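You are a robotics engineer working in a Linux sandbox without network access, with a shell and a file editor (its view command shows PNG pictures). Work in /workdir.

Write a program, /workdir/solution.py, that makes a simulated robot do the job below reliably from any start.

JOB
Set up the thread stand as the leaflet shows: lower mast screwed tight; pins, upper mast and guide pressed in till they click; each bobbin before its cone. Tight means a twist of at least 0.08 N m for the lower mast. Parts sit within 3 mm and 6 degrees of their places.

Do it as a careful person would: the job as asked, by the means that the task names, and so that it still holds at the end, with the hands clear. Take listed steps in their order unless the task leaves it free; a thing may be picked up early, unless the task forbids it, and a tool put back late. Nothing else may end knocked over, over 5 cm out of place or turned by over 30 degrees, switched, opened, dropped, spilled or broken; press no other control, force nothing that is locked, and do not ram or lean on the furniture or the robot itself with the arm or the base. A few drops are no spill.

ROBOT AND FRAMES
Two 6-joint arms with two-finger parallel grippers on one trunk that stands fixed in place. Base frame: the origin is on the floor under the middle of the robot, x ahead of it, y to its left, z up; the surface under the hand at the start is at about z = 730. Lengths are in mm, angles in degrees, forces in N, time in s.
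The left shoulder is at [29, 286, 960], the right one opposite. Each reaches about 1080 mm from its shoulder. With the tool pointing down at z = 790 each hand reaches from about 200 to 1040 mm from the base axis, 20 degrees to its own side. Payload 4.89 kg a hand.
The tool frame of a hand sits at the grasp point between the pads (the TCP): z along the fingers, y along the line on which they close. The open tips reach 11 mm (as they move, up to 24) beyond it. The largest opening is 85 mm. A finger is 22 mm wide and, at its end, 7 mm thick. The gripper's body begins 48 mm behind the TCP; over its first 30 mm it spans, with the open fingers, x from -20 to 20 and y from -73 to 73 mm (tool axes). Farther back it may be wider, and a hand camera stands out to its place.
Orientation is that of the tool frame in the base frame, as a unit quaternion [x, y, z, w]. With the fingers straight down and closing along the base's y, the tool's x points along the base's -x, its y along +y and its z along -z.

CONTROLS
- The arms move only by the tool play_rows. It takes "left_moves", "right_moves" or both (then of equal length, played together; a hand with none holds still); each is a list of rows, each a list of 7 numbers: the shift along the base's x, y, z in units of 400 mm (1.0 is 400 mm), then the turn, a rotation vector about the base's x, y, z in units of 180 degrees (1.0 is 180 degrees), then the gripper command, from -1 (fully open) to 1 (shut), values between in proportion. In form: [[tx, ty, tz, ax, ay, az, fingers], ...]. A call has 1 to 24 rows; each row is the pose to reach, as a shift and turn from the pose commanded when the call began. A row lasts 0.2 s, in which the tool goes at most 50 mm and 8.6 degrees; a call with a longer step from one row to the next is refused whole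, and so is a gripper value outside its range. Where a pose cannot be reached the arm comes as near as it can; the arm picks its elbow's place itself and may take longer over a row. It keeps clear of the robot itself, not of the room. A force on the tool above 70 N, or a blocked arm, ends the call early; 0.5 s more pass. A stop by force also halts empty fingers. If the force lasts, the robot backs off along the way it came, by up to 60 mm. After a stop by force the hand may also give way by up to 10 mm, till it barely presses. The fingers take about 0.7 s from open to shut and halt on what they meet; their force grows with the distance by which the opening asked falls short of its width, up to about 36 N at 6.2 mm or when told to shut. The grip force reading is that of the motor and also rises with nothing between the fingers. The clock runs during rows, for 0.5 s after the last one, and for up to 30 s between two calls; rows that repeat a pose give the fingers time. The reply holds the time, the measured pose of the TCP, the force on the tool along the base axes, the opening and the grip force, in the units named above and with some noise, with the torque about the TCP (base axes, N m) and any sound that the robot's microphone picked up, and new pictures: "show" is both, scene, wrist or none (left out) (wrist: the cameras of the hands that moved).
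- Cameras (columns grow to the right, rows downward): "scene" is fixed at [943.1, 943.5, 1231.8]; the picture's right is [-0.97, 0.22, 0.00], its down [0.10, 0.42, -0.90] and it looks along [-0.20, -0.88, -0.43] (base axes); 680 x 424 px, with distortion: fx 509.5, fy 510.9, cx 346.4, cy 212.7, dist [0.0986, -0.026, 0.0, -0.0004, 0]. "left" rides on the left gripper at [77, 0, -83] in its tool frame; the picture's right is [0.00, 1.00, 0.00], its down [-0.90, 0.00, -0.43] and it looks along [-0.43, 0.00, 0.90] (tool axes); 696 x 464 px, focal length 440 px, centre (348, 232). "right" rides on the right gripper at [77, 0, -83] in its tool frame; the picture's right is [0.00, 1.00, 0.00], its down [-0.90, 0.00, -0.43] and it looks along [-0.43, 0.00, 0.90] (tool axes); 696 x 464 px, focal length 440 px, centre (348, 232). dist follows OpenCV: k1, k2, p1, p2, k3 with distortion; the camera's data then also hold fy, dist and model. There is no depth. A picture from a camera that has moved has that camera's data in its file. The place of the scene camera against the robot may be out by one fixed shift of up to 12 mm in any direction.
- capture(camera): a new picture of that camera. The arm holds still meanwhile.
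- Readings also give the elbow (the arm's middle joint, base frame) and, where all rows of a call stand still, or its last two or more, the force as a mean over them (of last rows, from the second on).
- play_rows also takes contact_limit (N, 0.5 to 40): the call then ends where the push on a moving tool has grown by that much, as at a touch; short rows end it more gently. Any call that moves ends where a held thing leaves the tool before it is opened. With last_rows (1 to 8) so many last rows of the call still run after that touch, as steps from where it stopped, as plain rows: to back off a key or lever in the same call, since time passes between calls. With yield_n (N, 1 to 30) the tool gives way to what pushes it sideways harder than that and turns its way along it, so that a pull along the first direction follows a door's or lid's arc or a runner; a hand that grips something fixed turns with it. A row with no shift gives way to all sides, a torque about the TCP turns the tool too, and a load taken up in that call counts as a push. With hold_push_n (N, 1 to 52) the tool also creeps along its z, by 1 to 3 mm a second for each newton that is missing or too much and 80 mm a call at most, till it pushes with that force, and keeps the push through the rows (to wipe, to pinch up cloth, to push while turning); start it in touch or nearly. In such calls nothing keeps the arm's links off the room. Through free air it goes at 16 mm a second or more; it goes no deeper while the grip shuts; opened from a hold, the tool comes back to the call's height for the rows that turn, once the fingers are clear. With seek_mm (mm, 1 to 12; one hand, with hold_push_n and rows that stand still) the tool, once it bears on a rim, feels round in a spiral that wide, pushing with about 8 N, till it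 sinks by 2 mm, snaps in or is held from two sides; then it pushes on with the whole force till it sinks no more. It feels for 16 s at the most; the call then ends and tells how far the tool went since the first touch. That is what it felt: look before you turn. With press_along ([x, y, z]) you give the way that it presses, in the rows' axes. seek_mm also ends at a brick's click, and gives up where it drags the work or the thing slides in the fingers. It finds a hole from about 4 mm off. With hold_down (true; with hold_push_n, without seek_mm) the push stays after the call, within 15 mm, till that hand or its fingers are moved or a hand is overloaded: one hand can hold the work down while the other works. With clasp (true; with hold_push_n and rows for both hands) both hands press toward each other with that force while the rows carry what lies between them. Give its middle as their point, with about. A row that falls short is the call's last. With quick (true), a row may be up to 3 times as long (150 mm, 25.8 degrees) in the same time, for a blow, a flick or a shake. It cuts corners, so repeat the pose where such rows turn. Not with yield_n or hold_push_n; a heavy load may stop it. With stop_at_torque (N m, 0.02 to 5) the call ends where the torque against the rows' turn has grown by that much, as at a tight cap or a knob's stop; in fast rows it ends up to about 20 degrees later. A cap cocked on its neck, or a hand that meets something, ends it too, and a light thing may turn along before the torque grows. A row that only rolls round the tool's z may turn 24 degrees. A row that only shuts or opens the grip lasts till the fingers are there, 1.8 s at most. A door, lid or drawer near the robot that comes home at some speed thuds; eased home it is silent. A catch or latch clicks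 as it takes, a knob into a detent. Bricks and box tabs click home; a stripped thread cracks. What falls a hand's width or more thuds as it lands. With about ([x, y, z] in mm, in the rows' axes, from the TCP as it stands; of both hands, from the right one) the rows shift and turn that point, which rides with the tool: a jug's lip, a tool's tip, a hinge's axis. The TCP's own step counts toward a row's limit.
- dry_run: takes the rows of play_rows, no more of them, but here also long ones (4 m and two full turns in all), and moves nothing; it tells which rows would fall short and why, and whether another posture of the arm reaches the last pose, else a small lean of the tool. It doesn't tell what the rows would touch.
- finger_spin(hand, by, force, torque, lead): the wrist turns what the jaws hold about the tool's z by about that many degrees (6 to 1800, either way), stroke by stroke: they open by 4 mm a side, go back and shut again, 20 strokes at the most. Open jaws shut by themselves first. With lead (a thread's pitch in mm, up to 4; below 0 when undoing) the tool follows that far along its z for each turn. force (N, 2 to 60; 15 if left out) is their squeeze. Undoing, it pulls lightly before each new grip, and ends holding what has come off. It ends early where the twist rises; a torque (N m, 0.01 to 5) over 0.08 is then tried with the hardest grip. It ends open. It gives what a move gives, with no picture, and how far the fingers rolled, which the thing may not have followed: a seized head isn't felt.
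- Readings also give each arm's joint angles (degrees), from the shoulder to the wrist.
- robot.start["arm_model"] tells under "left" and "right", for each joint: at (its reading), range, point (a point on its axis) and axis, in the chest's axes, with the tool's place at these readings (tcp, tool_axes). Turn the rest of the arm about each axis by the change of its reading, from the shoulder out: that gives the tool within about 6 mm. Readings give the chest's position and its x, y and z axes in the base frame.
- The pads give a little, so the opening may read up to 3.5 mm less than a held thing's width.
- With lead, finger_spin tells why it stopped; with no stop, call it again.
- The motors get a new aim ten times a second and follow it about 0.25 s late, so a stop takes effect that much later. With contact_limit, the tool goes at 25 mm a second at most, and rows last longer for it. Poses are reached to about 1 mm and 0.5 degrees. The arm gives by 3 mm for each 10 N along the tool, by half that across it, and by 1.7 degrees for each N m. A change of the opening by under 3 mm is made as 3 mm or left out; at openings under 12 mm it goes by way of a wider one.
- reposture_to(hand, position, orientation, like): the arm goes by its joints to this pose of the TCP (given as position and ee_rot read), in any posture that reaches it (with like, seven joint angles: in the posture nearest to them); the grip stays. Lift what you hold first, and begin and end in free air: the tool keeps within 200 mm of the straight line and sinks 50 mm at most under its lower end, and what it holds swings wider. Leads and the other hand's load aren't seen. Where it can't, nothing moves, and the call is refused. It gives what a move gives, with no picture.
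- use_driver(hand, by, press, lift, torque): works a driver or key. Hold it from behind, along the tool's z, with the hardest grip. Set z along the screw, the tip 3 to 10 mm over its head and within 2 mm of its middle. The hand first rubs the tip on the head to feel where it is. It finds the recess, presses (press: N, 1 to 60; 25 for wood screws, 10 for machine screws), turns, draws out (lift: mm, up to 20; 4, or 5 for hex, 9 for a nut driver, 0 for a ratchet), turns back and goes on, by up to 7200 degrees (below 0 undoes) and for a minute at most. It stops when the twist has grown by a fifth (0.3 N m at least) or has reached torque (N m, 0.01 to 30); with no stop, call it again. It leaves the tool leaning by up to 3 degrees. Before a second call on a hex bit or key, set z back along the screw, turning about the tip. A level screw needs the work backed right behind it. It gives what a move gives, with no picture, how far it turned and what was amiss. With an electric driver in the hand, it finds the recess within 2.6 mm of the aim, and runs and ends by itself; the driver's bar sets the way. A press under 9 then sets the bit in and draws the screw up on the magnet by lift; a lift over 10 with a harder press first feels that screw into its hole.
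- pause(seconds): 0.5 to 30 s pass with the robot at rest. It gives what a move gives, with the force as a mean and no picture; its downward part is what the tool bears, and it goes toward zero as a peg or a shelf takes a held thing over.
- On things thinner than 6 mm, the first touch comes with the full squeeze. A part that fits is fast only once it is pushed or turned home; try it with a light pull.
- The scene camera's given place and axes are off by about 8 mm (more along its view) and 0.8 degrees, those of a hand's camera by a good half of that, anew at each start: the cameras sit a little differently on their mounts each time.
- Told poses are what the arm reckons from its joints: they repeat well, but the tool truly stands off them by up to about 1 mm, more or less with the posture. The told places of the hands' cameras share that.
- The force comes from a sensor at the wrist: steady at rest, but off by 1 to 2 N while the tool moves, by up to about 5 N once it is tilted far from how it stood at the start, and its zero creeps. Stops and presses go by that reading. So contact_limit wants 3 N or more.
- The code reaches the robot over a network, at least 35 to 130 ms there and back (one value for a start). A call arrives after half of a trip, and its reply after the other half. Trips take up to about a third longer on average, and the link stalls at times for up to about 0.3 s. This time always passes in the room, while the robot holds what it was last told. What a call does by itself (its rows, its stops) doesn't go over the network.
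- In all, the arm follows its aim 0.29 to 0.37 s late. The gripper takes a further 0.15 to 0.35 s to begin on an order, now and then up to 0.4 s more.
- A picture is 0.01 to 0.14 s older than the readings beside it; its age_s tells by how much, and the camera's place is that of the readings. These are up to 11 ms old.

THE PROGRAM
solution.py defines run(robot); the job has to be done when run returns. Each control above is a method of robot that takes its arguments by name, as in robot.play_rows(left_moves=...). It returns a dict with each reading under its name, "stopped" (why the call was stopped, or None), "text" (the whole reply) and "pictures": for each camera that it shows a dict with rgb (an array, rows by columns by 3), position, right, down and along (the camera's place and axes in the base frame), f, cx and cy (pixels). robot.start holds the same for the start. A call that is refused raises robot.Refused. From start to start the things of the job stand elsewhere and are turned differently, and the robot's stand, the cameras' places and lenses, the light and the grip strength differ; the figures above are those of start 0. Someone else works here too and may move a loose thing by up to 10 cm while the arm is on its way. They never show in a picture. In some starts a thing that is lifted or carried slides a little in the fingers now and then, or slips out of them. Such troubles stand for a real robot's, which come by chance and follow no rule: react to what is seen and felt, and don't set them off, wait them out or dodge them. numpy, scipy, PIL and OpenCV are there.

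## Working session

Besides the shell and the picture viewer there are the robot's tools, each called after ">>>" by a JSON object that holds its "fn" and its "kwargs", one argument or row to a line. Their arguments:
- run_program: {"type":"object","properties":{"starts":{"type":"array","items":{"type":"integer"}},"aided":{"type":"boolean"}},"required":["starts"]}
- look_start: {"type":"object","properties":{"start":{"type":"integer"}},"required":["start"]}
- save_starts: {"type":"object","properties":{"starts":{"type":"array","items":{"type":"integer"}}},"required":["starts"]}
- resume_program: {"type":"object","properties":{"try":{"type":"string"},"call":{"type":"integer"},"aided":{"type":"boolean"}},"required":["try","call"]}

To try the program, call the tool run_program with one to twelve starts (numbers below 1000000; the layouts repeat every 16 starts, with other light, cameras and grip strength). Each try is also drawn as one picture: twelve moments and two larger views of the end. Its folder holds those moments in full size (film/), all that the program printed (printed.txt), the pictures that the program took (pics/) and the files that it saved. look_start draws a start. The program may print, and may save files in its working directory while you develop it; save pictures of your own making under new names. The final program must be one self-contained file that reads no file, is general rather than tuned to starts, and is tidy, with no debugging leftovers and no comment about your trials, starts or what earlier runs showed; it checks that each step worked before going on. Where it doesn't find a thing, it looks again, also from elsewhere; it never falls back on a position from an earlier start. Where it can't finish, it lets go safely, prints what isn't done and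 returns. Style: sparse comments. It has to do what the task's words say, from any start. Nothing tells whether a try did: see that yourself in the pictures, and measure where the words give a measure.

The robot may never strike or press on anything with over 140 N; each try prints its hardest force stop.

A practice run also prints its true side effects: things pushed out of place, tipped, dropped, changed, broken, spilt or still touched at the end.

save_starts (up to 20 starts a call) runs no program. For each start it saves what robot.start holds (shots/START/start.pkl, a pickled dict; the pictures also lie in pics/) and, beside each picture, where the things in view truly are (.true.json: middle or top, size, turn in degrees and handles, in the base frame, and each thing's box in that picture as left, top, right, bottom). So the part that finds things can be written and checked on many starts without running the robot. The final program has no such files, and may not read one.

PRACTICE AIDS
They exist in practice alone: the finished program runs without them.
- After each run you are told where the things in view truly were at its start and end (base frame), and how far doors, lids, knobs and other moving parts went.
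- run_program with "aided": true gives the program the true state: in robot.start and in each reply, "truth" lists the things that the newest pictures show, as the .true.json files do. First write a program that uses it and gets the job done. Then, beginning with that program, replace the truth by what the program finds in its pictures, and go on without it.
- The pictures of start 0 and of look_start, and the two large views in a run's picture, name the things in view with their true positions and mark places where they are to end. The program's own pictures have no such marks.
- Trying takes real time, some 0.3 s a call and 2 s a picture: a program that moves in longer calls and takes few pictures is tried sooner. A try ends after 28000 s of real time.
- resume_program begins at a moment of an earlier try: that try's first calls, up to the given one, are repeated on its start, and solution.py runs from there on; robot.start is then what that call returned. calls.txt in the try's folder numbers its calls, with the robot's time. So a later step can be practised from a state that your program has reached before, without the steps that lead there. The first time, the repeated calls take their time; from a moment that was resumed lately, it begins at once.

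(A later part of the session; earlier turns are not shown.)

```bash
cd /workdir && cat src/10_geometry.py src/20_shapes.py src/30_arm.py
```

```text
"""Sets up the thread stand in the leaflet's order, by sight (hand cameras), touch and sound.

Lengths are in mm and angles in degrees. Poses are 4 x 4 matrices. The stand's frame lies on top of
its base, x along the row of pins and y towards the mast. A part's frame lies at its foot, z up.
"""
from contextlib import suppress
from dataclasses import dataclass
from itertools import islice

import cv2
import numpy as np
from numpy.linalg import inv, norm
from scipy.spatial.transform import Rotation

X, Y, Z = np.eye(3)


def unit(v):
    return v / np.maximum(norm(v, axis=-1, keepdims=True), 1e-9)


def pose(place=(0, 0, 0), axes=np.eye(3)):
    T = np.eye(4)
    T[:3, :3], T[:3, 3] = axes, place
    return T


def shift(x=0, y=0, z=0):
    return pose((x, y, z))


def turn(axis, degrees):
    return pose(axes=Rotation.from_rotvec(np.radians(degrees) * np.asarray(axis)).as_matrix())


def moved(T, by):
    return pose(T[:3, 3] + by, T[:3, :3])


def twisted(T, twist):
    """T shifted by twist[:3] and turned about its own origin by twist[3:] (radians)."""
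    return pose(T[:3, 3] + twist[:3], Rotation.from_rotvec(twist[3:]).as_matrix() @ T[:3, :3])


def twist_between(A, B):
    return np.r_[B[:3, 3] - A[:3, 3], Rotation.from_matrix(B[:3, :3] @ A[:3, :3].T).as_rotvec()]


def apply(T, points):
    return np.asarray(points, float) @ T[:3, :3].T + T[:3, 3]


def angle(a, b):
    return np.degrees(np.arctan2(norm(np.cross(a, b)), np.dot(a, b)))


def heading(v):
    return np.degrees(np.arctan2(v[1], v[0]))


def wrap(degrees):
    return (degrees + 180) % 360 - 180


def aligned(T, axis):
    """T turned the shortest way so that its z lies along axis."""
    return twisted(T, np.r_[0, 0, 0, unit(np.cross(T[:3, 2], axis)) * np.radians(angle(T[:3, 2], axis))])


def grid(*axes):
    return np.stack(np.meshgrid(*axes, indexing="ij"), -1).reshape(-1, len(axes)).astype(float)


SPINS = np.array([turn(Z, spin) for spin in range(0, 360, 15)])


# ---------------------------------------------------------------- the parts

class Turned:
    """A body of revolution. profile: (radius, height) from foot to top; rims: the circles that show as edges."""

    def __init__(self, profile, rims=(), place=np.eye(4)):
        self.radii, self.heights = np.array(profile, float).T
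        self.rims, self.place, self.back = rims, place, inv(place)
        self.walls = [(a, b) for a, b in zip(profile, profile[1:]) if b[1] > a[1]]
        self.levels = np.concatenate([np.linspace(a[1] + 0.3, b[1] - 0.3, 4) for a, b in self.walls])

    def hides(self, points, eye):
        """Tries each line of sight at some levels and where it passes nearest to the axis."""
        points = apply(self.back, points)
        ray = apply(self.back, eye) - points + 1e-6
        nearest = -np.sum((points * ray)[:, :2], 1) / np.sum(ray[:, :2] ** 2, 1)
        f = np.clip(np.c_[nearest, (self.levels - points[:, 2:]) / ray[:, 2:]], 0, 1)
        x, y, z = points.T[..., None] + f * ray.T[..., None]
        inside = np.hypot(x, y) < np.interp(z, self.heights, self.radii, 0, 0) - 0.3
        return np.any(inside & (f * norm(ray, axis=1)[:, None] > 0.8), 1)

    def outline(self, eye):
        """Points on the rims and flanks as seen from eye, and the edges' directions there."""
        eye = apply(inv(self.place), eye)
        near = unit(eye * [1, 1, 0] + 1e-6 * X)
        across = np.cross(Z, near)
        points, ways = [np.zeros((0, 3))], [np.zeros((0, 3))]
        for r, z in self.rims:
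            t = np.linspace(0, 2 * np.pi, int(np.clip(3 * r, 16, 40)), endpoint=False)[:, None]
            points.append(z * Z + r * (np.cos(t) * near + np.sin(t) * across))
            ways.append(np.cos(t) * across - np.sin(t) * near)
        for (r0, z0), (r1, z1) in self.walls:
            cos = (r0 + (r1 - r0) * (eye[2] - z0) / (z1 - z0)) / max(eye @ near, 1e-3)
            count = int(min((z1 - z0) * unit(eye - z0 * Z) @ near / 2, 5 * r0, 20))
            for side in (-1, 1) if count > 1 and abs(cos) < 0.9 else ():
                out = cos * near + side * np.sqrt(1 - cos ** 2) * across
                way = (z1 - z0) * Z + (r1 - r0) * out
                points.append(z0 * Z + r0 * out + np.linspace(0, 1, count + 2)[1:-1, None] * way)
                ways.append(np.tile(unit(way), (count, 1)))
        return apply(self.place, np.vstack(points)), np.vstack(ways) @ self.place[:3, :3].T

    def solids(self):
        for (r0, z0), (r1, z1) in self.walls:
            cuts = np.linspace(0, 1, 1 + max(1, int(np.ceil(abs(r1 - r0) / 2.5))))
            for f0, f1 in zip(cuts, cuts[1:]):
                r = max(r0 + f0 * (r1 - r0), r0 + f1 * (r1 - r0))
                yield self.place @ shift(z=z0 + (f0 + f1) / 2 * (z1 - z0)), (r, 0, (f1 - f0) * (z1 - z0) / 2)


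class Lines:
    """Flat rectangles (left, right, front, back) and circles (x, y, radius) in the plane z = 0."""

    def __init__(self, rectangles=(), circles=(), spacing=6):
        points, ways = [], []
        for x0, x1, y0, y1 in rectangles:
            for way, line in ((X, grid(np.arange(x0 + 12, x1 - 11, spacing), [y0, y1], [0])),
                              (Y, grid([x0, x1], np.arange(y0 + 12, y1 - 11, spacing), [0]))):
                points.append(line)
                ways.append(np.tile(way, (len(line), 1)))
        t = np.linspace(0, 2 * np.pi, 20, endpoint=False)[:, None]
        for x, y, r in circles:
            points.append([x, y, 0] + r * (np.cos(t) * X + np.sin(t) * Y))
            ways.append(np.cos(t) * Y - np.sin(t) * X)
        self.points, self.ways = np.vstack(points), np.vstack(ways)

    def outline(self, eye):
        return self.points, self.ways


class Shape:
    def __init__(self, *pieces):
        self.pieces = pieces
        self.solids = [solid for piece in pieces for solid in piece.solids()]
        balls = []
        for place, (r, _, half) in self.solids:
            ring = [(0, 0)] if r < 8 else [(r - 3) * turn(Z, a)[:2, 0] for a in range(0, 360, 45)]
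            for z in np.linspace(-half, half, 2 + int(half / 5)) * max(0, 1 - 3 / half):
                balls += [[*apply(place, [x, y, z]), min(r, 3)] for x, y in ring]
        self.balls = np.array(balls)
        self.middle = self.balls[:, :3].mean(0)
        self.size = norm(self.balls[:, :3] - self.middle, axis=1).max() + 3
        self.top = pieces[0].heights[-1]

    def balls_at(self, T):
        return np.c_[apply(T, self.balls[:, :3]), self.balls[:, 3]]

    def outline(self, eye):
        points, ways = map(np.vstack, zip(*(piece.outline(eye) for piece in self.pieces)))
        shown = ~np.any([piece.hides(points, eye) for piece in self.pieces], 0)
        return points[shown], ways[shown]


class Sheet:
    """A thin upright or leaning sheet, from its foot's middle along y, as something that only hides."""

    def __init__(self, half_width, length):
        self.half = np.array([half_width, length / 2])
        self.pieces, self.middle, self.size = [self], length / 2 * Y, norm(self.half)

    def hides(self, points, eye):
        crossing = points + (eye - points) * (points[:, 2:] / (points[:, 2:] - eye[2] + 1e-9))
        return (points[:, 2] * eye[2] < 0) & np.all(abs(crossing - self.middle)[:, :2] < self.half, 1)


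def in_sight(points, eye, things):
    """Which of the points none of the things (shape, pose) hides."""
    shown, rays = np.ones(len(points), bool), unit(points - eye)
    for shape, T in things:
        if len(points) and norm(np.cross(rays, apply(T, shape.middle) - eye), axis=1).min() < shape.size:
            back = inv(T)
            for piece in shape.pieces:
                shown &= ~piece.hides(apply(back, points), apply(back, eye))
    return shown


def solids_of(things):
    return [(T @ place, half) for shape, T in things for place, half in shape.solids]


def box(x0, x1, y0, y1, z0, z1, frame=np.eye(4)):
    """A solid is a pose and half sizes; a half size of zero in y makes it a cylinder."""
    return frame @ shift((x0 + x1) / 2, (y0 + y1) / 2, (z0 + z1) / 2), ((x1 - x0) / 2, (y1 - y0) / 2, (z1 - z0) / 2)


ROW, STUD_Y, PEG_Y = (-80, 0, 80), 54, -52
BASE_HEIGHT, MAT_HEIGHT, TABLE_Z = 16, 8.5, 730
BASE_GILDING = Lines([(-117.5, 117.5, -67.5, 67.5)], [(x, 0, 8.25) for x in ROW])
MAT_EDGES = Lines([(-422, 422, -157, 157)], spacing=12)
STUD = Shape(Turned([(4, 0), (4, 13.5)], [(3.3, 13.5)]))
PEG = Shape(Turned([(2.7, 0), (2.7, 15)], [(2.3, 15)]))
PIN_CUP, MAST_CUP = (Shape(Turned([(11, 0), (11, top)], [(11, 0), (11, top)])) for top in (21.5, 17.7))
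LEAFLET, LEAFLET_PLACE = Sheet(213, 302), shift(0, 171, -8) @ turn(X, 60)
RED, CREAM, TEAL = (-0.55, 0.9, -0.18), (0.45, 0.16, -0.25), (0.1, -0.43, -0.15)
WHITE, BLACK, STEEL, BRASSY = (0.5, 0.12, -0.15), (-0.75, 0.18, -0.15), (0, 0.15, -0.12), (0, 0.17, -0.3)


@dataclass(eq=False)
class Kind:
    name: str
    shape: Shape
    colour: tuple       # log green, log red/green and log blue/green, less those of the mat
    hold: float         # the height on its axis at which it is gripped
    depth: float        # how far the fingertips go beyond that
    lying: float        # its tilt when it lies on its side
    travel: float       # how far it slides from first touch to its seat
    click: float = 0    # the push that snaps it in, if it snaps
    rack: Shape = None  # what it is stored in or on
    thread: float = 0   # how much of the travel is made by screwing
    brim: float = 0     # the height of a flange or arm that the closing fingertips must pass above

    def __post_init__(self):
        self.stored = Shape(*self.shape.pieces, *self.rack.pieces) if self.rack else self.shape

    @property
    def width(self):
        body = self.shape.pieces[0]
        return 2 * np.interp(self.hold - self.depth, body.heights, body.radii)


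@dataclass(eq=False)
class Part:
    kind: Kind
    pose: np.ndarray = None     # None while it is held or missing
    seated: bool = False


@dataclass
class Load:
    part: Part
    inside: np.ndarray          # the part's pose in the tool frame
    width: float

    @property
    def hold(self):
        """The height on the part's axis that is nearest to the pads."""
        return apply(inv(self.inside), 14 * Z)[2]

    def balls(self):
        return self.part.kind.shape.balls_at(self.inside)


CONE = Shape(Turned([(23, 0), (27.1, 10), (18.5, 86), (17.1, 87.9), (8.6, 88.7), (8.6, 95)], [(27.1, 10), (17.1, 87.9), (8.6, 95), (5.7, 95)]))
BOBBIN = Shape(Turned([(9.75, 0), (9.75, 11.2)], [(9.75, 1), (9.75, 10.9), (4, 10.9)]))
LOWER_MAST = Kind("lower mast", Shape(Turned([(12.7, 0), (12.7, 16), (7, 16), (7, 100)], [(12.7, 0), (12.7, 16), (7, 16), (7, 100), (4.3, 100)])),
                  BRASSY, hold=82, depth=12, lying=93.5, travel=13.5, rack=STUD, thread=4)
PIN = Kind("pin", Shape(Turned([(4, 0), (4, 124.7), (2.7, 126)], [(3.9, 0.5), (4, 124.7), (2.7, 126)])),
           STEEL, hold=112, depth=10, lying=90, travel=12, click=21, rack=PIN_CUP)
HOLDER = Kind("cone holder", Shape(Turned([(24.2, 0), (24.2, 3), (15, 3), (11.5, 39.7)], [(24.2, 0), (24.2, 3), (4.1, 39.7)])),
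              WHITE, hold=30, depth=8, lying=109, travel=114)
CONES = [Kind(f"{name} cone", CONE, colour, hold=70, depth=12, lying=97, travel=110)
         for name, colour in (("red", RED), ("cream", CREAM), ("teal", TEAL))]
CAP = Kind("cap", Shape(Turned([(13.9, 0), (13.9, 2.3), (8.4, 2.3), (8.4, 18.7), (4, 21)], [(13.9, 0), (13.9, 2.3), (8.4, 18.7)])),
           BLACK, hold=15, depth=9, lying=109, travel=15, brim=2.3)
BOBBINS = [Kind(f"{name} bobbin", BOBBIN, colour, hold=6, depth=3.5, lying=90, travel=15)
           for name, colour in (("red", RED), ("cream", CREAM), ("teal", TEAL))]
UPPER_MAST = Kind("upper mast", Shape(Turned([(3.9, 0), (3.9, 20), (6.9, 20), (6.9, 32), (5, 32), (5, 104), (3.4, 104), (3.4, 115), (2.3, 116)],
                                             [(3.9, 1), (6.9, 20), (6.9, 32), (5, 32), (5, 104), (3.4, 115), (2.3, 116)])),
                  STEEL, hold=90, depth=10, lying=91.4, travel=19, click=24, rack=MAST_CUP)
GUIDE = Kind("guide", Shape(Turned([(8, 0), (8, 16), (4, 18)], [(8, 16)]),
                            Turned([(1.9, 8), (1.9, 45)], place=shift(z=2) @ turn(X, 90)),
                            *[Turned([(1.9, 9), (1.9, 71)], place=shift(0, -54, 2) @ turn(Y, a)) for a in (90, -90)],
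                            *[Turned([(8.6, 0), (8.6, 3.7)], [(8.6, 3.7), (4.2, 3.7)], shift(x, -54)) for x in ROW]),
             (0.3, 0.12, -0.12), hold=11.5, depth=6, lying=165, travel=12, click=30, brim=3.5)

# The leaflet's steps: what goes where in the stand's frame.
STEPS = [(LOWER_MAST, (0, STUD_Y, 0)),
         *[(PIN, (x, 0, -12)) for x in ROW],
         *[(HOLDER, (x, 0, 0)) for x in ROW],
         *[(cone, (x, 0, 4)) for cone, x in zip(CONES, ROW)],
         *[(CAP, (x, 0, 99)) for x in ROW],
         *[(bobbin, (x, PEG_Y, 0)) for bobbin, x in zip(BOBBINS, ROW)],
         (UPPER_MAST, (0, STUD_Y, 81)),
         (GUIDE, (0, STUD_Y, 185))]


# ---------------------------------------------------------------- the robot

FINGERS_DOWN = turn(Y, 180)
CAMERA = shift(77.1, 0, -82.6) @ turn(Y, -25.4) @ turn(Z, 90)
WIDEST, PAD_HALF = 85, 11
UPPER_ARM, FOREARM, WRIST_ASIDE, WRIST_LINK, WRIST_TO_TCP = 425, 392, 134, 100, 242
SHOULDERS = {"left": np.array([60., 420, 960]), "right": np.array([60., -420, 960])}
ROW_MM, ROW_DEGREES, CALL_ROWS = 42, 8, 24
GIVE = 0.53                   # mm for each newton
STAND_OFF, SPARE = 70, 16     # how far back the hand takes its last look, and how much wider than a part it opens


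class Lost(Exception):
    """A step went wrong in a way that a fresh look may mend."""


def tool_turn(yaw, tilt):
    """Fingers down, then tilted forward (the camera sinks), then turned about the vertical."""
    return turn(Z, yaw) @ turn(Y, -tilt) @ FINGERS_DOWN


def fingertip(opening):
    """How far the tips stand beyond the TCP: they swing on 57 mm links."""
    return 24 - 57.15 * (1 - np.cos(np.arcsin(opening / 114.3 - 0.103)))


def hand_balls(opening):
    """Balls (x, y, z, radius) in the tool frame that fill the gripper and its camera."""
    y, z = opening / 2, fingertip(opening)
    finger = np.vstack([
        grid([-11, 0, 11], [y, y + 6.5], [z], [0]),
        grid([-7.5, 0, 7.5], [y + 3.5], z - np.arange(4, 36, 6), [3.5]),
        grid([-4, 4], [y + 7], z - np.arange(15, 46, 8), [6]),
        *[grid([-7, 7], [(1 - f) * (y + 23) + f * (y / 10 + 60)], [(1 - f) * (z - 48) - f * 70], [10]) for f in (0, 0.33, 0.67, 1)],
        grid([-13, 0, 13], [y / 2 + 9], [z / 2 - 50], [7]),
        grid([-14, -7, 0, 7, 14], [0, 10, 20], [-54], [6]),
        grid([0], [8, 25], [-68, -86], [21]),
        grid([0], [48], [-74], [14]),
    ])
    flange = np.c_[31 * SPINS[::2, :2, 0], np.tile([-109, 8], (12, 1))]
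    trunk = grid([0], [0], [-130, -155, -185, -215], [42])
    socket = grid([-38, -50], [-8, 8], [-87, -100, -113], [8])
    camera = [[45, 0, -117, 8], [56, 0, -112, 8], [66, 0, -107, 8], [85, 0, -97, 21]]
    return np.vstack([finger, finger * [1, -1, 1, 1], flange, trunk, socket, camera])


def posture(side, poses):
    """For tool poses (n, 4, 4): how near each is to the arm's limits (1 or more: beyond them), the last
    joint's angle, balls (n, k, 4) that fill the wrist and forearm, and the upper arm's ends (n, 2, 3)."""
    mirror = np.array([1, 1 if side == "left" else -1, 1])
    tcp, x, z = (poses[:, :3, 3] - SHOULDERS[side]) * mirror, poses[:, :3, 0] * mirror, poses[:, :3, 2] * mirror
    wrist = tcp - WRIST_TO_TCP * z
    pan = np.arctan2(wrist[:, 1], wrist[:, 0]) + np.arcsin(np.minimum(WRIST_ASIDE / norm(wrist[:, :2], axis=1), 1))
    out = np.c_[np.cos(pan), np.sin(pan), 0 * pan]
    aside = np.cross(Z, out)
    link = unit(np.cross(z, aside))
    end = wrist - WRIST_LINK * link + WRIST_ASIDE * aside
    ahead, span = np.sum(end * out, 1), norm(end, axis=1)
    bend = np.arccos(np.clip((span ** 2 - UPPER_ARM ** 2 - FOREARM ** 2) / (2 * UPPER_ARM * FOREARM), -1, 1))
    lift = np.arctan2(ahead, end[:, 2]) - np.arctan2(FOREARM * np.sin(bend), UPPER_ARM + FOREARM * np.cos(bend))
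    roll = np.degrees(np.arctan2(np.sum(np.cross(link, x) * z, 1), -np.sum(link * x, 1)))
    strain = np.max([(span - 740) / 72, (198 - span) / 50, (260 - ahead) / 170, (abs(roll) - 150) / 21,
                     (abs(np.sum(z * aside, 1)) - 0.7) / 0.23, 0 * span], axis=0)
    elbow = UPPER_ARM * (np.sin(lift)[:, None] * out + np.cos(lift)[:, None] * Z)
    middles = [wrist, wrist + 30 * link, end - WRIST_ASIDE * aside, end - 65 * aside, end, end + 30 * aside]
    middles += [end + f * (elbow - end) for f in (0.2, 0.4, 0.6)]
    middles = np.stack(middles, 1) * mirror + SHOULDERS[side]
    upper = np.stack([-WRIST_ASIDE * aside, elbow - WRIST_ASIDE * aside], 1) * mirror + SHOULDERS[side]
    return strain, roll, np.concatenate([middles, np.full(middles.shape[:2] + (1,), 52.)], 2), upper


def line(start, goal, extra_turn=0):
    """Closely spaced poses from start to goal; extra_turn sends the hand the other way round."""
    yaw = wrap(2 * np.degrees(np.arctan2(*Rotation.from_matrix(goal[:3, :3] @ start[:3, :3].T).as_quat()[2:])))
    rest = twist_between(start, pose(goal[:3, 3], turn(Z, -yaw)[:3, :3] @ goal[:3, :3]))
    yaw = np.radians(yaw + extra_turn)
    f = np.linspace(0, 1, 2 + int(max(norm(rest[:3]) / 10, np.hypot(yaw, norm(rest[3:])) / 0.06)))[:, None]
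    poses = np.tile(start, (len(f), 1, 1))
    poses[:, :3, :3] = (Rotation.from_rotvec(f * yaw * Z) * Rotation.from_rotvec(f * rest[3:])).as_matrix() @ start[:3, :3]
    poses[:, :3, 3] += f * rest[:3]
    return poses


def paced(path, step):
    """Poses for rows along a path (its start left out), easing in and out."""
    twists = [twist_between(A, B) for A, B in zip(path, path[1:])]
    effort = np.cumsum([0] + [max(norm(t[:3]) / step, np.degrees(norm(t[3:])) / ROW_DEGREES, 1e-6) for t in twists])
    pace = np.ones(int(np.ceil(effort[-1])))
    if len(pace) > 2:
        pace = np.r_[0.5, pace[1:], 0.5]
    spots = np.interp(np.cumsum(pace)[:-1] / pace.sum() * effort[-1], effort, np.arange(len(path)))
    return [twisted(path[int(s)], s % 1 * twists[int(s)]) for s in spots] + [path[-1]]


class Hand:
    def __init__(self, robot, side):
        self.robot, self.side = robot, side
        self.mount = np.eye(4)      # the camera's true pose in its told one
        self.bias = np.zeros(6)     # the tool's pose by the last picture, less that by the readings
        self.calibrated = self.clicked = False
        self.load = None
        self.fingers = WIDEST
        self.note(robot.start)

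    def note(self, reply, aim=None):
        """Takes in a reply. pose is where the tool is; aim is where it is told to be, and lies beyond in a push."""
        self.reply = reply
        self.clicked |= any(line.startswith("heard") and ("snap" in line or "click" in line) for line in reply["text"].splitlines())
        self.opening = reply[self.side + "_opening"]
        self.pose = twisted(pose(reply[self.side + "_position"], Rotation.from_quat(reply[self.side + "_ee_rot"]).as_matrix()), self.bias)
        self.stopped = reply["stopped"] or ("out of reach" if "out of reach" in reply["text"] else None)
        self.aim = self.pose if aim is None or self.stopped else aim
        return reply

    def play(self, poses, **options):
        """Plays the poses as rows. Returns why they were stopped, or None."""
        for first in range(0, len(poses), CALL_ROWS):
            chunk = poses[first:first + CALL_ROWS]
            rows = [[*(twist_between(self.aim, T) / np.repeat([400, np.pi], 3)).tolist(), 1 - 2 * self.fingers / WIDEST] for T in chunk]
            try:
                self.note(self.robot.play_rows(**{self.side + "_moves": rows}, **options), None if "hold_push_n" in options else chunk[-1])
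            except self.robot.Refused as refusal:
                raise Lost(f"a move was refused: {refusal}")
            if self.load and self.opening < self.load.width - 5:
                self.load = None
                raise Lost("it slipped out of the fingers")
            if self.stopped:
                break
        return self.stopped

    def follow(self, poses):
        """Moves through free air and lets the arm settle. If it meets something, it goes back a little."""
        trail = [self.aim] + poses
        stopped = self.play(poses + poses[-1:])
        if stopped:
            here = np.argmin([norm(twist_between(T, self.pose) * np.repeat([1, 200], 3)) for T in trail])
            self.play(paced(line(self.aim, trail[max(here - 2, 0)]), 15))
        if stopped or norm(self.pose[:3, 3] - poses[-1][:3, 3]) > 6:
            raise Lost(f"the {self.side} arm fell short of its pose ({stopped})")

    def move(self, goal, step=15):
        self.follow(paced(line(self.aim, goal), step))

    def feel(self, by, force, step=2.5, first=0):
        """Shifts the aim slowly by this much, after a first small jump. True if the tool met something on the way."""
        poses = paced(line(moved(self.aim, first), moved(self.aim, first + by)), step)
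        return bool(self.play(poses + poses[-1:], contact_limit=force))

    def push_down(self, way, force):
        """Lowers the tool by way and on, so that it pushes with this force on what stops it there or before."""
        self.feel((self.pose[2, 3] - self.aim[2, 3] - way - GIVE * force - 1) * Z, force, 1.5 if way < 20 else 5)

    def relax(self):
        if norm(self.aim[:3, 3] - self.pose[:3, 3]) > 2:
            self.play([moved(self.aim, self.pose[:3, 3] - self.aim[:3, 3])])

    def set_fingers(self, opening):
        self.fingers = float(min(opening, WIDEST))
        if opening:
            self.load = None
        if abs(self.fingers - self.opening) > 3:
            self.play([self.aim])

    def back_off(self):
        self.relax()
        if self.fingers < 1 < self.opening:
            self.set_fingers(self.opening + SPARE)
        self.move(self.aim @ shift(z=-STAND_OFF), 12)

    def load_pose(self):
        return self.pose @ self.load.inside

    def balls(self, poses, opening=None, load=None):
        """Balls (n, k, 4) that fill hand, load and forearm at these poses."""
        own = hand_balls(max(self.opening, self.fingers) if opening is None else opening)
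        if load is not None:
            own = np.vstack([own, load])
        middles = np.einsum("nij,kj->nki", poses[:, :3, :3], own[:, :3]) + poses[:, None, :3, 3]
        radii = np.broadcast_to(own[:, 3:], middles.shape[:2] + (1,))
        return np.concatenate([np.concatenate([middles, radii], 2), posture(self.side, poses)[2]], 1)

    def solids(self, T):
        """What the other arm must keep clear of when this one's tool is at T."""
        shoulder, elbow = posture(self.side, T[None])[3][0]
        upper = aligned(pose((shoulder + elbow) / 2), elbow - shoulder), (110, 0, UPPER_ARM / 2 + 110)
        return [upper] + [(pose(b[:3]), (b[3] + 45, 0, b[3] + 45)) for b in self.balls(T[None])[0] if b[3] > 20]

    def snap(self):
        view = View(self.robot.capture(camera=self.side)["pictures"][self.side], self)
        self.bias += twist_between(self.pose, view.tool)
        self.pose = self.aim = view.tool
        return view
```

```bash
cd /workdir && cat src/40_room.py src/50_vision.py
```

```text
# ---------------------------------------------------------------- keeping clear

def clearance(balls, solids):
    """For balls (n, k, 4): the least gap to the solids, one figure for each of the n."""
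    gap = np.full(balls.shape[:2], 60.)
    for place, (hx, hy, hz) in solids:
        reach = np.abs(place[:3, :3]) @ [hx, hy or hx, hz] + 30
        near = np.all(np.abs(balls[..., :3] - place[:3, 3]) < reach + balls[..., 3:], 2)
        p = np.abs((balls[near, :3] - place[:3, 3]) @ place[:3, :3])
        q = p - [hx, hy, hz] if hy else np.c_[norm(p[:, :2], axis=1) - hx, p[:, 2] - hz]
        gap[near] = np.minimum(gap[near], norm(np.maximum(q, 0), axis=1) + np.minimum(q.max(1), 0) - balls[near, 3])
    return gap.min(1)


def furniture(mat):
    """The robot's own mount, the walls, and the leaflet that stands behind the mat."""
    solids = [box(-200, 170, -590, 590, 700, 802)] + [(pose(shoulder - 40 * Z), (85, 0, 125)) for shoulder in SHOULDERS.values()]
    solids += [box(-2000, 2000, 500, 900, -100, 1500, mat), box(1400, 1800, -2000, 2000, -100, 1500, mat)]
    return solids + [box(-195, 195, 250, 400, -20, 110, mat), box(-213, 213, 0, 302, -25, 2, mat @ LEAFLET_PLACE)]


def lifted(hand, T, height):
    """T raised to this height, and drawn in towards the shoulder if the arm could not reach it there."""
    T = moved(T, max(0, height - T[2, 3]) * Z)
    inward = unit((SHOULDERS[hand.side] - T[:3, 3]) * [1, 1, 0])
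    options = np.array([moved(T, d * inward) for d in (0, 20, 40, 70, 100, 150, -40, -80)])
    return options[np.argmin(np.maximum(posture(hand.side, options)[0], 0.8))]


def swung(hand, path, drawn_in):
    """The path bent so that the wrist swings round the shoulder, drawn in by so much half way."""
    wrist = (path[:, :2, 3] - WRIST_TO_TCP * path[:, :2, 2] - SHOULDERS[hand.side][:2]) @ [1, 1j]
    f = np.linspace(0, 1, len(path))
    radius = abs(wrist[0]) * (1 - f) + abs(wrist[-1]) * f - drawn_in * np.sin(np.pi * f)
    bent = radius * np.exp(1j * (np.angle(wrist[0]) * (1 - f) + np.angle(wrist[-1]) * f)) - wrist
    path = path.copy()
    path[:, :2, 3] += np.c_[bent.real, bent.imag]
    return path


def route(hand, goal, solids, lowest):
    """The lowest free way to goal (up, across, down) as poses for rows."""
    load = None if hand.load is None else hand.load.balls()

    def gaps(poses):
        return clearance(hand.balls(np.array(poses), load=load), solids)

    def workable(path):
        strain, roll, *_ = posture(hand.side, path)
        return strain.max() < max(1, strain[0] + 0.02) and np.abs(np.diff(roll)).max() < 40

    start_gap, goal_gap = gaps([hand.aim, goal])
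    low = max(lowest, min(hand.aim[2, 3], goal[2, 3]))
    for margin in (20, 8, 2):
        for height in np.arange(low, 1180, 25):
            a, b = lifted(hand, hand.aim, height), lifted(hand, goal, height)
            straight = [line(a, b, extra) for extra in (0, 360, -360)]
            for across in filter(workable, straight + [swung(hand, p, d) for d in (0, 90, -70) for p in straight]):
                legs = [line(hand.aim, a), across, line(b, goal)]
                path = np.concatenate(legs)
                away = norm(path[:, None, :3, 3] - [hand.aim[:3, 3], goal[:3, 3]], axis=2)
                wanted = np.minimum(margin, np.min([start_gap - 2, goal_gap - 2] + away * 0.08, 1))
                if workable(path) and np.all(gaps(path) >= wanted):
                    legs = [paced(leg, 30 if hand.load else ROW_MM) for leg in legs if np.ptp(leg, axis=0).max() > 1e-6]
                    return [T for leg in legs for T in leg + leg[-1:]] or [goal]
    raise Lost(f"no free way for the {hand.side} hand")


def viewpoints(hand, point, distance, solids, yaw=None, tilt=-15):
    """Free tool poses that have point in view, those first that come nearest to this yaw and tilt."""
    options = grid(np.arange(-180, 180, 15), [-28, -15, 0, 15, 30, 45], [0.8, 1, 1.25])
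    poses = np.array([tool_turn((yaw or 0) + dy, t) for dy, t, _ in options])
    sight = CAMERA[:3, :3] @ unit(np.array([0, -0.1, 1]))
    poses[:, :3, 3] = point - distance * options[:, 2:] * (poses[:, :3, :3] @ sight) - poses[:, :3, :3] @ CAMERA[:3, 3]
    strain, roll, *_ = posture(hand.side, poses)
    turning = abs(roll - posture(hand.side, hand.aim[None])[1]) / 150 if yaw is None else abs(options[:, 0]) / 60
    cost = turning + abs(options[:, 1] - tilt) / 15 + 5 * abs(options[:, 2] - 1) + strain
    poses = poses[[i for i in np.argsort(cost) if strain[i] < 0.85][:120]]
    return poses[clearance(hand.balls(poses, WIDEST), solids) > 20] if len(poses) else poses


def grips(kind):
    """Ways to hold a part, the plainest first: a cost, and the tool's poses in the part's frame all round its axis."""
    body, options = kind.shape.pieces[0], []
    shoulder = body.heights[body.radii > kind.width / 4].max()
    for tilt in (*range(-60, 61, 10), -75, 75, -90, 90):
        shallowest = 1 if abs(tilt) > 45 and not kind.rack else max(-4.5, kind.hold + 3.2 - shoulder)
        lowerings = (0,) if abs(tilt) < 55 else range(0, kind.hold - 19, 18) if kind.rack else (0, -3) if kind.brim else (0,)
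        options += [(abs(tilt - 2) / 20 + less / 4 + abs(lower) / 12, tilt, kind.depth - less, kind.hold - lower)
                    for less in ((0, 2, 3, 4, 5) if kind.depth < 7 else (0, 2, 4, 7, 10, 12, 14)) for lower in lowerings if kind.depth - less > shallowest]
    spins = SPINS[SPINS[:, 1, 0] > 0.2] if kind is GUIDE else SPINS    # the guide's arm stays in the camera's view
    for cost, tilt, depth, hold in sorted(options):
        yield cost, spins @ shift(z=hold) @ tool_turn(0, tilt) @ shift(z=depth - fingertip(kind.width))


def stance(hand, kind, place, grasps, rise, ground, solids):
    """For each grasp on a part at place: how awkward it is to come in, and to lift the part by rise (inf: not at all)."""
    tools = place @ grasps
    poses = np.array([tools @ shift(z=-d) for d in np.linspace(0, STAND_OFF, 4)] + [shift(z=h) @ tools for h in (rise / 2, rise + 10)])
    strain = posture(hand.side, poses.reshape(-1, 4, 4))[0].reshape(len(poses), -1).max(0)
    cost = np.where(strain < 0.9, 2 * strain ** 2, np.inf)
    for opening, margin in ((kind.width + 8, -1.5), (kind.width + SPARE, 1.5)):
        if len(fine := np.flatnonzero(np.isfinite(cost))):
            balls = hand.balls(tools[fine], opening)
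            cost[fine[(clearance(balls, ground) < 1.5) | (clearance(balls, solids_of([(kind.shape, place)])) < margin)]] = np.inf
    if len(fine := np.flatnonzero(np.isfinite(cost))):
        gap = clearance(hand.balls(poses[:, fine].reshape(-1, 4, 4), kind.width + SPARE), solids).reshape(len(poses), -1).min(0)
        cost[fine] += np.interp(gap, (2.5, 4, 6, 9, 16), (5, 3, 1.4, 0.6, 0), left=np.inf)
    return cost


# ---------------------------------------------------------------- seeing

class View:
    def __init__(self, picture, hand):
        self.picture, self.hand, self.opening = picture, hand, hand.opening
        axes = Rotation.from_matrix(np.c_[picture["right"], picture["down"], picture["along"]]).as_matrix()
        self.told = pose(picture["position"], axes)
        self.tool = self.told @ inv(CAMERA)
        self.lens = np.array([[picture["f"], 0, picture["cx"]], [0, picture["f"], picture["cy"]], [0, 0, 1]])
        self.maps, self.changes = {}, None

    @property
    def camera(self):
        return self.told @ self.hand.mount

    def project(self, points):
        camera = self.camera
        q = (points - camera[:3, 3]) @ camera[:3, :3]
        return np.clip(q[..., :2] / np.maximum(q[..., 2:], 1), -1.5, 1.5) * self.lens[0, 0] + self.lens[:2, 2]

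    def homography(self, plane):
        return self.lens @ (inv(self.camera) @ plane)[:3, [0, 1, 3]]

    def compare(self, earlier, plane):
        """Makes changes: this view with all blanked out that an earlier one from the same place showed too."""
        now, warp = self.map("tone"), self.homography(plane) @ inv(earlier.homography(plane))
        before, seen = (cv2.warpPerspective(earlier.map(name), warp, now.shape[1::-1]) for name in ("tone", "open"))
        seen *= self.map("open")
        before *= np.median(now[seen > 0.9] / before[seen > 0.9], 0)
        self.changes = View(self.picture, self.hand)
        self.changes.maps = {"open": seen, "tone": now - np.clip(now, cv2.erode(before, None), cv2.dilate(before, None))}

    def map(self, name):
        if name not in self.maps:
            self.maps[name] = self.unhidden(name == "around load") if name in ("open", "around load") else self.filtered(name)
        return self.maps[name]

    def read(self, name, pixels):
        flat = np.float32(pixels).reshape(-1, pixels.shape[-2], 2)
        values = cv2.remap(self.map(name), flat, None, cv2.INTER_LINEAR)
        return values.reshape(pixels.shape[:-1] + values.shape[2:])

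    def sees(self, points):
        return self.read("open", self.project(points)) > 0.9

    def colour(self, points):
        r, g, b = np.log(self.read("tone", self.project(points)) ** 2 + 2).T
        return np.median([g, r - g, b - g], 1)

    def unhidden(self, holding):
        """1 where the fingers don't hide the scene."""
        mask = np.zeros(self.picture["rgb"].shape[:2], np.float32)
        mask[4:-4, 4:-4] = 1
        y, z = self.opening / 2, fingertip(self.opening)
        back = 6 if holding else -12
        for block in (grid([back, 12], [y - 0.5, y + 14], [z + 1, z - 50]),
                      grid([back, 14], [y + 6, y + 36], [z - 38, z - 60]),
                      np.r_[grid([back * 1.7, 20], [y + 14], [z - 34]), grid([back * 1.7, 20], [y / 2 + 4], [-60])]):
            for side in (-1, 1):
                corners = self.project(apply(self.tool, block * [1, side, 1]))
                cv2.fillConvexPoly(mask, cv2.convexHull(np.int32(corners)), 0)
        return mask

    def filtered(self, name):
        rgb = cv2.GaussianBlur(np.float32(self.picture["rgb"]), (0, 0), 0.7)
        if name == "tone":
            return np.sqrt(rgb + 4)
        if name == "gilt":
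            return cv2.morphologyEx((rgb[..., 0] + rgb[..., 1]) / 2 - rgb[..., 2], cv2.MORPH_TOPHAT, np.ones((11, 11))) / 40
        r, _, b = cv2.split(np.log(rgb + 6))
        lit = np.clip((b - np.median(b) + 0.3) / 0.5, 0, 1)
        warm, cool = np.percentile((b - r)[lit > 0.5], (25, 96))
        return lit * np.clip((b - r - warm) / max(cool - warm, 0.3), 0, 1)


def match_edges(view, shape, T, reach, held, screens):
    """Looks across each edge of the shape at pose T for the picture's edge (for the gilding: its line).
    Returns the points, the pixels a millimetre's move of each would make, the misses in pixels and the strengths."""
    camera = view.camera
    points, ways = shape.outline(apply(inv(T), camera[:3, 3]))
    points, ways = apply(T, points), ways @ T[:3, :3].T
    pixels = view.project(points)
    keep = (view.read("around load" if held else "open", pixels) > 0.9) & in_sight(points, camera[:3, 3], screens)
    points, ways, pixels = points[keep], ways[keep], pixels[keep]
    if not len(points):
        return points, points, np.zeros(0), np.zeros(0)
    along = unit(view.project(points + 0.1 * ways) - pixels)
    across = along[:, ::-1] * [1, -1]
    offsets = np.arange(-reach - 1, reach + 1.1, 0.5)
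    probes = pixels[:, None] + offsets[:, None] * across[:, None]
    if shape is BASE_GILDING:
        signal = sum(view.read("gilt", probes + d * along[:, None]) for d in (-1, 0, 1)) / 3
        signal = (signal[:, :-2] + signal[:, 1:-1] + signal[:, 2:]) / 3
    elif shape is MAT_EDGES:
        blue = view.read("blue", probes)
        signal = 8 * abs(blue[:, 2:] - blue[:, :-2])
    else:
        tone = sum(view.read("tone", probes + d * along[:, None]) for d in (-1, 0, 1)) / 3
        signal = norm(tone[:, 2:] - tone[:, :-2], axis=2) / 0.6
    before, middle, after, offsets = signal[:, :-2], signal[:, 1:-1], signal[:, 2:], offsets[2:-2]
    peaks = np.where((middle >= before) & (middle > after), middle / (middle + 1), 0)
    pick = np.arange(len(points)), np.argmax(peaks * np.exp(-0.5 * (offsets / reach) ** 2), 1)
    bow = np.maximum(2 * middle[pick] - before[pick] - after[pick], 1e-6)
    miss = offsets[pick[1]] + np.clip(0.25 * (after[pick] - before[pick]) / bow, -0.25, 0.25)
    pull = np.stack([np.sum((view.project(points + 0.1 * d) - pixels) * across, 1) for d in (X, Y, Z)], 1) / 0.1
    return points, pull, miss, np.minimum(2 * peaks[pick], 1)


def fit(shape, T, views, leeway, reaches=(5, 4, 3, 2, 2), screens=(), pivot=0, held=False, hand=None):
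    """Draws the shape from pose T onto the views' edges. leeway: how far it may be off along and about x, y, z (of the
    tool if held, else of the base frame), turning at the height pivot. With a hand, its camera's mount is fitted too.
    Returns the pose and the share of its edges that the pictures bear out."""
    frame = views[0].tool[:3, :3] if held else np.eye(3)
    spread = np.r_[leeway[:3], np.radians(leeway[3:])]
    prior = np.zeros((12, 12))
    prior[:6, :6] = np.kron(np.eye(2), frame.T) / spread[:, None]
    prior[6:, 6:] = np.diag(np.repeat([1 / 5, 1 / 0.01] if hand else [1e4, 1e4], 3))
    start = now = T @ shift(z=pivot)
    for reach in reaches:
        rows, misses, strengths = [], [], []
        for view in views:
            points, pull, miss, strength = match_edges(view, shape, now @ shift(z=-pivot), reach, held, screens)
            axes, eye = view.camera[:3, :3], view.camera[:3, 3]
            rows.append(np.c_[pull, np.cross(points - now[:3, 3], pull), -pull @ axes, -np.cross(points - eye, pull) @ axes])
            misses.append(miss)
            strengths.append(strength)
        if sum(map(len, rows)) < 12:
            return T, 0
        rows, misses, strengths = np.vstack(rows), np.concatenate(misses), np.concatenate(strengths)
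        back = prior @ np.r_[twist_between(now, start), twist_between(hand.mount, np.eye(4)) if hand else np.zeros(6)]
        step = np.zeros(12)
        for slack in (reach, reach / 2, reach / 4, reach / 4):
            weights = strengths / (1 + ((misses - rows @ step) / slack) ** 2) / 2
            step = np.linalg.solve(rows.T * weights @ rows + prior.T @ prior, rows.T * weights @ misses + prior.T @ back)
        now = twisted(now, step[:6])
        if hand:
            hand.mount = hand.mount @ twisted(np.eye(4), step[6:])
    return now @ shift(z=-pivot), np.mean(strengths * np.exp(-0.5 * (misses - rows @ step) ** 2))


def best_of(fits):
    return max(fits, key=lambda found: found[1])


class Plan:
    """The views drawn onto level planes over a frame, in square cells; rows run along its y."""
    PAD = 80

    def __init__(self, views, frame, half, cell):
        self.views, self.frame, self.half, self.cell = views, frame, np.array(half), cell
        self.size = tuple(int(2 * h / cell) + 1 for h in half)
        self.slices = {}

    def place(self, spot):
        return self.frame @ shift(*np.array(spot) * self.cell - self.half)

    def draw(self, view, name, height=0):
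        warp = view.homography(self.place((0, 0)) @ shift(z=height)) * [self.cell, self.cell, 1]
        return cv2.warpPerspective(view.map(name), warp, self.size, flags=cv2.INTER_LINEAR | cv2.WARP_INVERSE_MAP)

    def match(self, name, level, pattern, reach, yaws):
        """Slides and turns pattern(x, y) over the mean of a map, less level. Returns the best pose."""
        seen = [self.draw(view, "open") for view in self.views]
        plan = sum(s * (np.minimum(self.draw(v, name), 1) - level) for s, v in zip(seen, self.views)) / np.maximum(sum(seen), 1)
        x, y = np.meshgrid(*[np.arange(-(reach // self.cell), reach // self.cell + 1) * self.cell] * 2)
        found = []
        for yaw in yaws:
            c, s = turn(Z, yaw)[:2, 0]
            match = cv2.filter2D(plan, -1, np.float32(pattern(c * x + s * y, c * y - s * x)), borderType=cv2.BORDER_CONSTANT)
            found.append((match.max(), cv2.minMaxLoc(match)[3], yaw))
        _, spot, yaw = max(found)
        return self.place(spot) @ turn(Z, yaw)

    def edges(self, height):
        """The edges on which the views agree at this height, as vectors of twice the gradient's angle."""
        if height not in self.slices:
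            total, count = 0, 0.5
            for view in self.views:
                seen, tone = cv2.erode(self.draw(view, "open", height), None), self.draw(view, "tone", height)
                gx, gy = cv2.Sobel(tone, -1, 1, 0, scale=1 / 8), cv2.Sobel(tone, -1, 0, 1, scale=1 / 8)
                a, b = (gx * gx - gy * gy) @ np.ones(3, np.float32), (gx * gy) @ np.full(3, 2, np.float32)
                total, count = total + np.array([a, b]) * (seen / (cv2.magnitude(a, b) + 0.2)), count + seen
            self.slices[height] = np.pad(total / count, ((0, 0), (self.PAD,) * 2, (self.PAD,) * 2))
        return self.slices[height]

    def points(self):
        return apply(self.frame, grid(*(np.arange(n) * self.cell - h for n, h in zip(self.size, self.half)), [0]))

    def candidates(self, shape, rests, allowed, count):
        """The poses, each one of the rests slid over the plan, at which the shape's outline from above fits best."""
        best, which = np.zeros(self.size[::-1], np.float32), np.zeros(self.size[::-1], int)
        for k, rest in enumerate(rests):
            score = np.zeros_like(best)
            points, ways = shape.outline(apply(inv(rest), 3000 * Z))
            points, ways = apply(rest, points), ways @ rest[:3, :3].T
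            level = abs(ways[:, 2]) < 0.75
            for (x, y, z), way in zip(points[level], ways[level]):
                i, j = self.PAD + round(y / self.cell), self.PAD + round(x / self.cell)
                a, b = self.edges(4 * round(z / 4))[:, i:i + self.size[1], j:j + self.size[0]]
                twice = 2 * np.arctan2(way[1], way[0])
                cv2.scaleAdd(a, -np.cos(twice) / level.sum(), score, score)
                cv2.scaleAdd(b, -np.sin(twice) / level.sum(), score, score)
            which[score > best], best = k, np.maximum(score, best)
        best *= allowed.reshape(self.size).T
        peaks = np.argwhere((best == cv2.dilate(best, np.ones((11, 11)))) & (best > 0.08))
        peaks = peaks[np.argsort(-best[tuple(peaks.T)])][:count]
        return [self.place((j, i)) @ rests[which[i, j]] for i, j in peaks]


def facing_robot(T):
    """T or T turned half round, whichever has its y point away from the robot."""
    return T if T[:2, 1] @ T[:2, 3] > 0 else T @ turn(Z, 180)


def find_mat(views):
    def pattern(x, y):
        beyond = np.maximum(abs(x) - 422, abs(y) - 157)
        inside, around = beyond < 0, (beyond > 0) & (beyond < 40)
        return inside / inside.sum() - around / around.sum()

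    plan = Plan(views, shift(630, 0, TABLE_Z + MAT_HEIGHT), (560, 1100), 10)
    return facing_robot(plan.match("blue", 0.3, pattern, 540, range(0, 180, 2)))


def find_base(view, mat):
    def pattern(x, y):
        off = np.min([abs(np.maximum(abs(x) - 117.5, abs(y) - 67.5))] + [abs(np.hypot(x - u, y) - 8.25) for u in ROW], 0)
        line, halo = np.exp(-(off / 2.5) ** 2), np.exp(-(off / 9) ** 2)
        return line / line.sum() - halo / halo.sum()

    base = Plan([view], mat @ shift(z=BASE_HEIGHT), (330, 250), 2).match("gilt", 0, pattern, 150, range(-90, 90, 2))
    return fit(BASE_GILDING, base, [view], (10, 10, 10, 1, 1, 3), (8, 6, 4, 3, 2))


def resting(shape, tilt, yaw_step, ground):
    """Poses of a shape with this tilt that touch the height ground, its middle over the origin."""
    T = turn(X, tilt) @ shift(*-shape.middle)
    lowest = min(apply(T @ p.place, np.c_[0 * p.radii, side * p.radii, p.heights])[:, 2].min() for p in shape.pieces for side in (-1, 1))
    return [turn(Z, yaw) @ moved(T, (ground - lowest) * Z) for yaw in range(0, 360, yaw_step)]


def best_views(kind, T, views, screens=(), share=0.55):
    """The nearest six of the views that show at least this share of a part."""
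    body = apply(T, kind.shape.balls[:, :3])
    showing = [view for view in views if view.sees(body).mean() > share
               and np.mean(view.sees(body) & in_sight(body, view.camera[:3, 3], screens)) > share]
    return sorted(showing, key=lambda view: norm(view.camera[:3, 3] - T[:3, 3]))[:6]


def colour_match(kind, T, views, bare):
    """How well the colour at T, against that of the nearest bare points of the mat, suits this kind: 1 if none suits better."""
    bare = bare[np.argsort(norm(bare - T[:3, 3], axis=1))]
    body, colours = apply(T, kind.shape.balls[:, :3]), []
    for view in views:
        own, around = (view.colour(np.vstack([points[view.sees(points)][:300], T[:3, 3]])) for points in (body, bare))
        colours.append(own - around)
    known = [kind.colour] + [other.colour for other, _ in STEPS]
    misfit = np.sum(((np.median(colours, 0) - known) / [0.8, 0.4, 0.5]) ** 2, 1)
    return np.exp(0.25 * (misfit.min() - misfit[0]))
```

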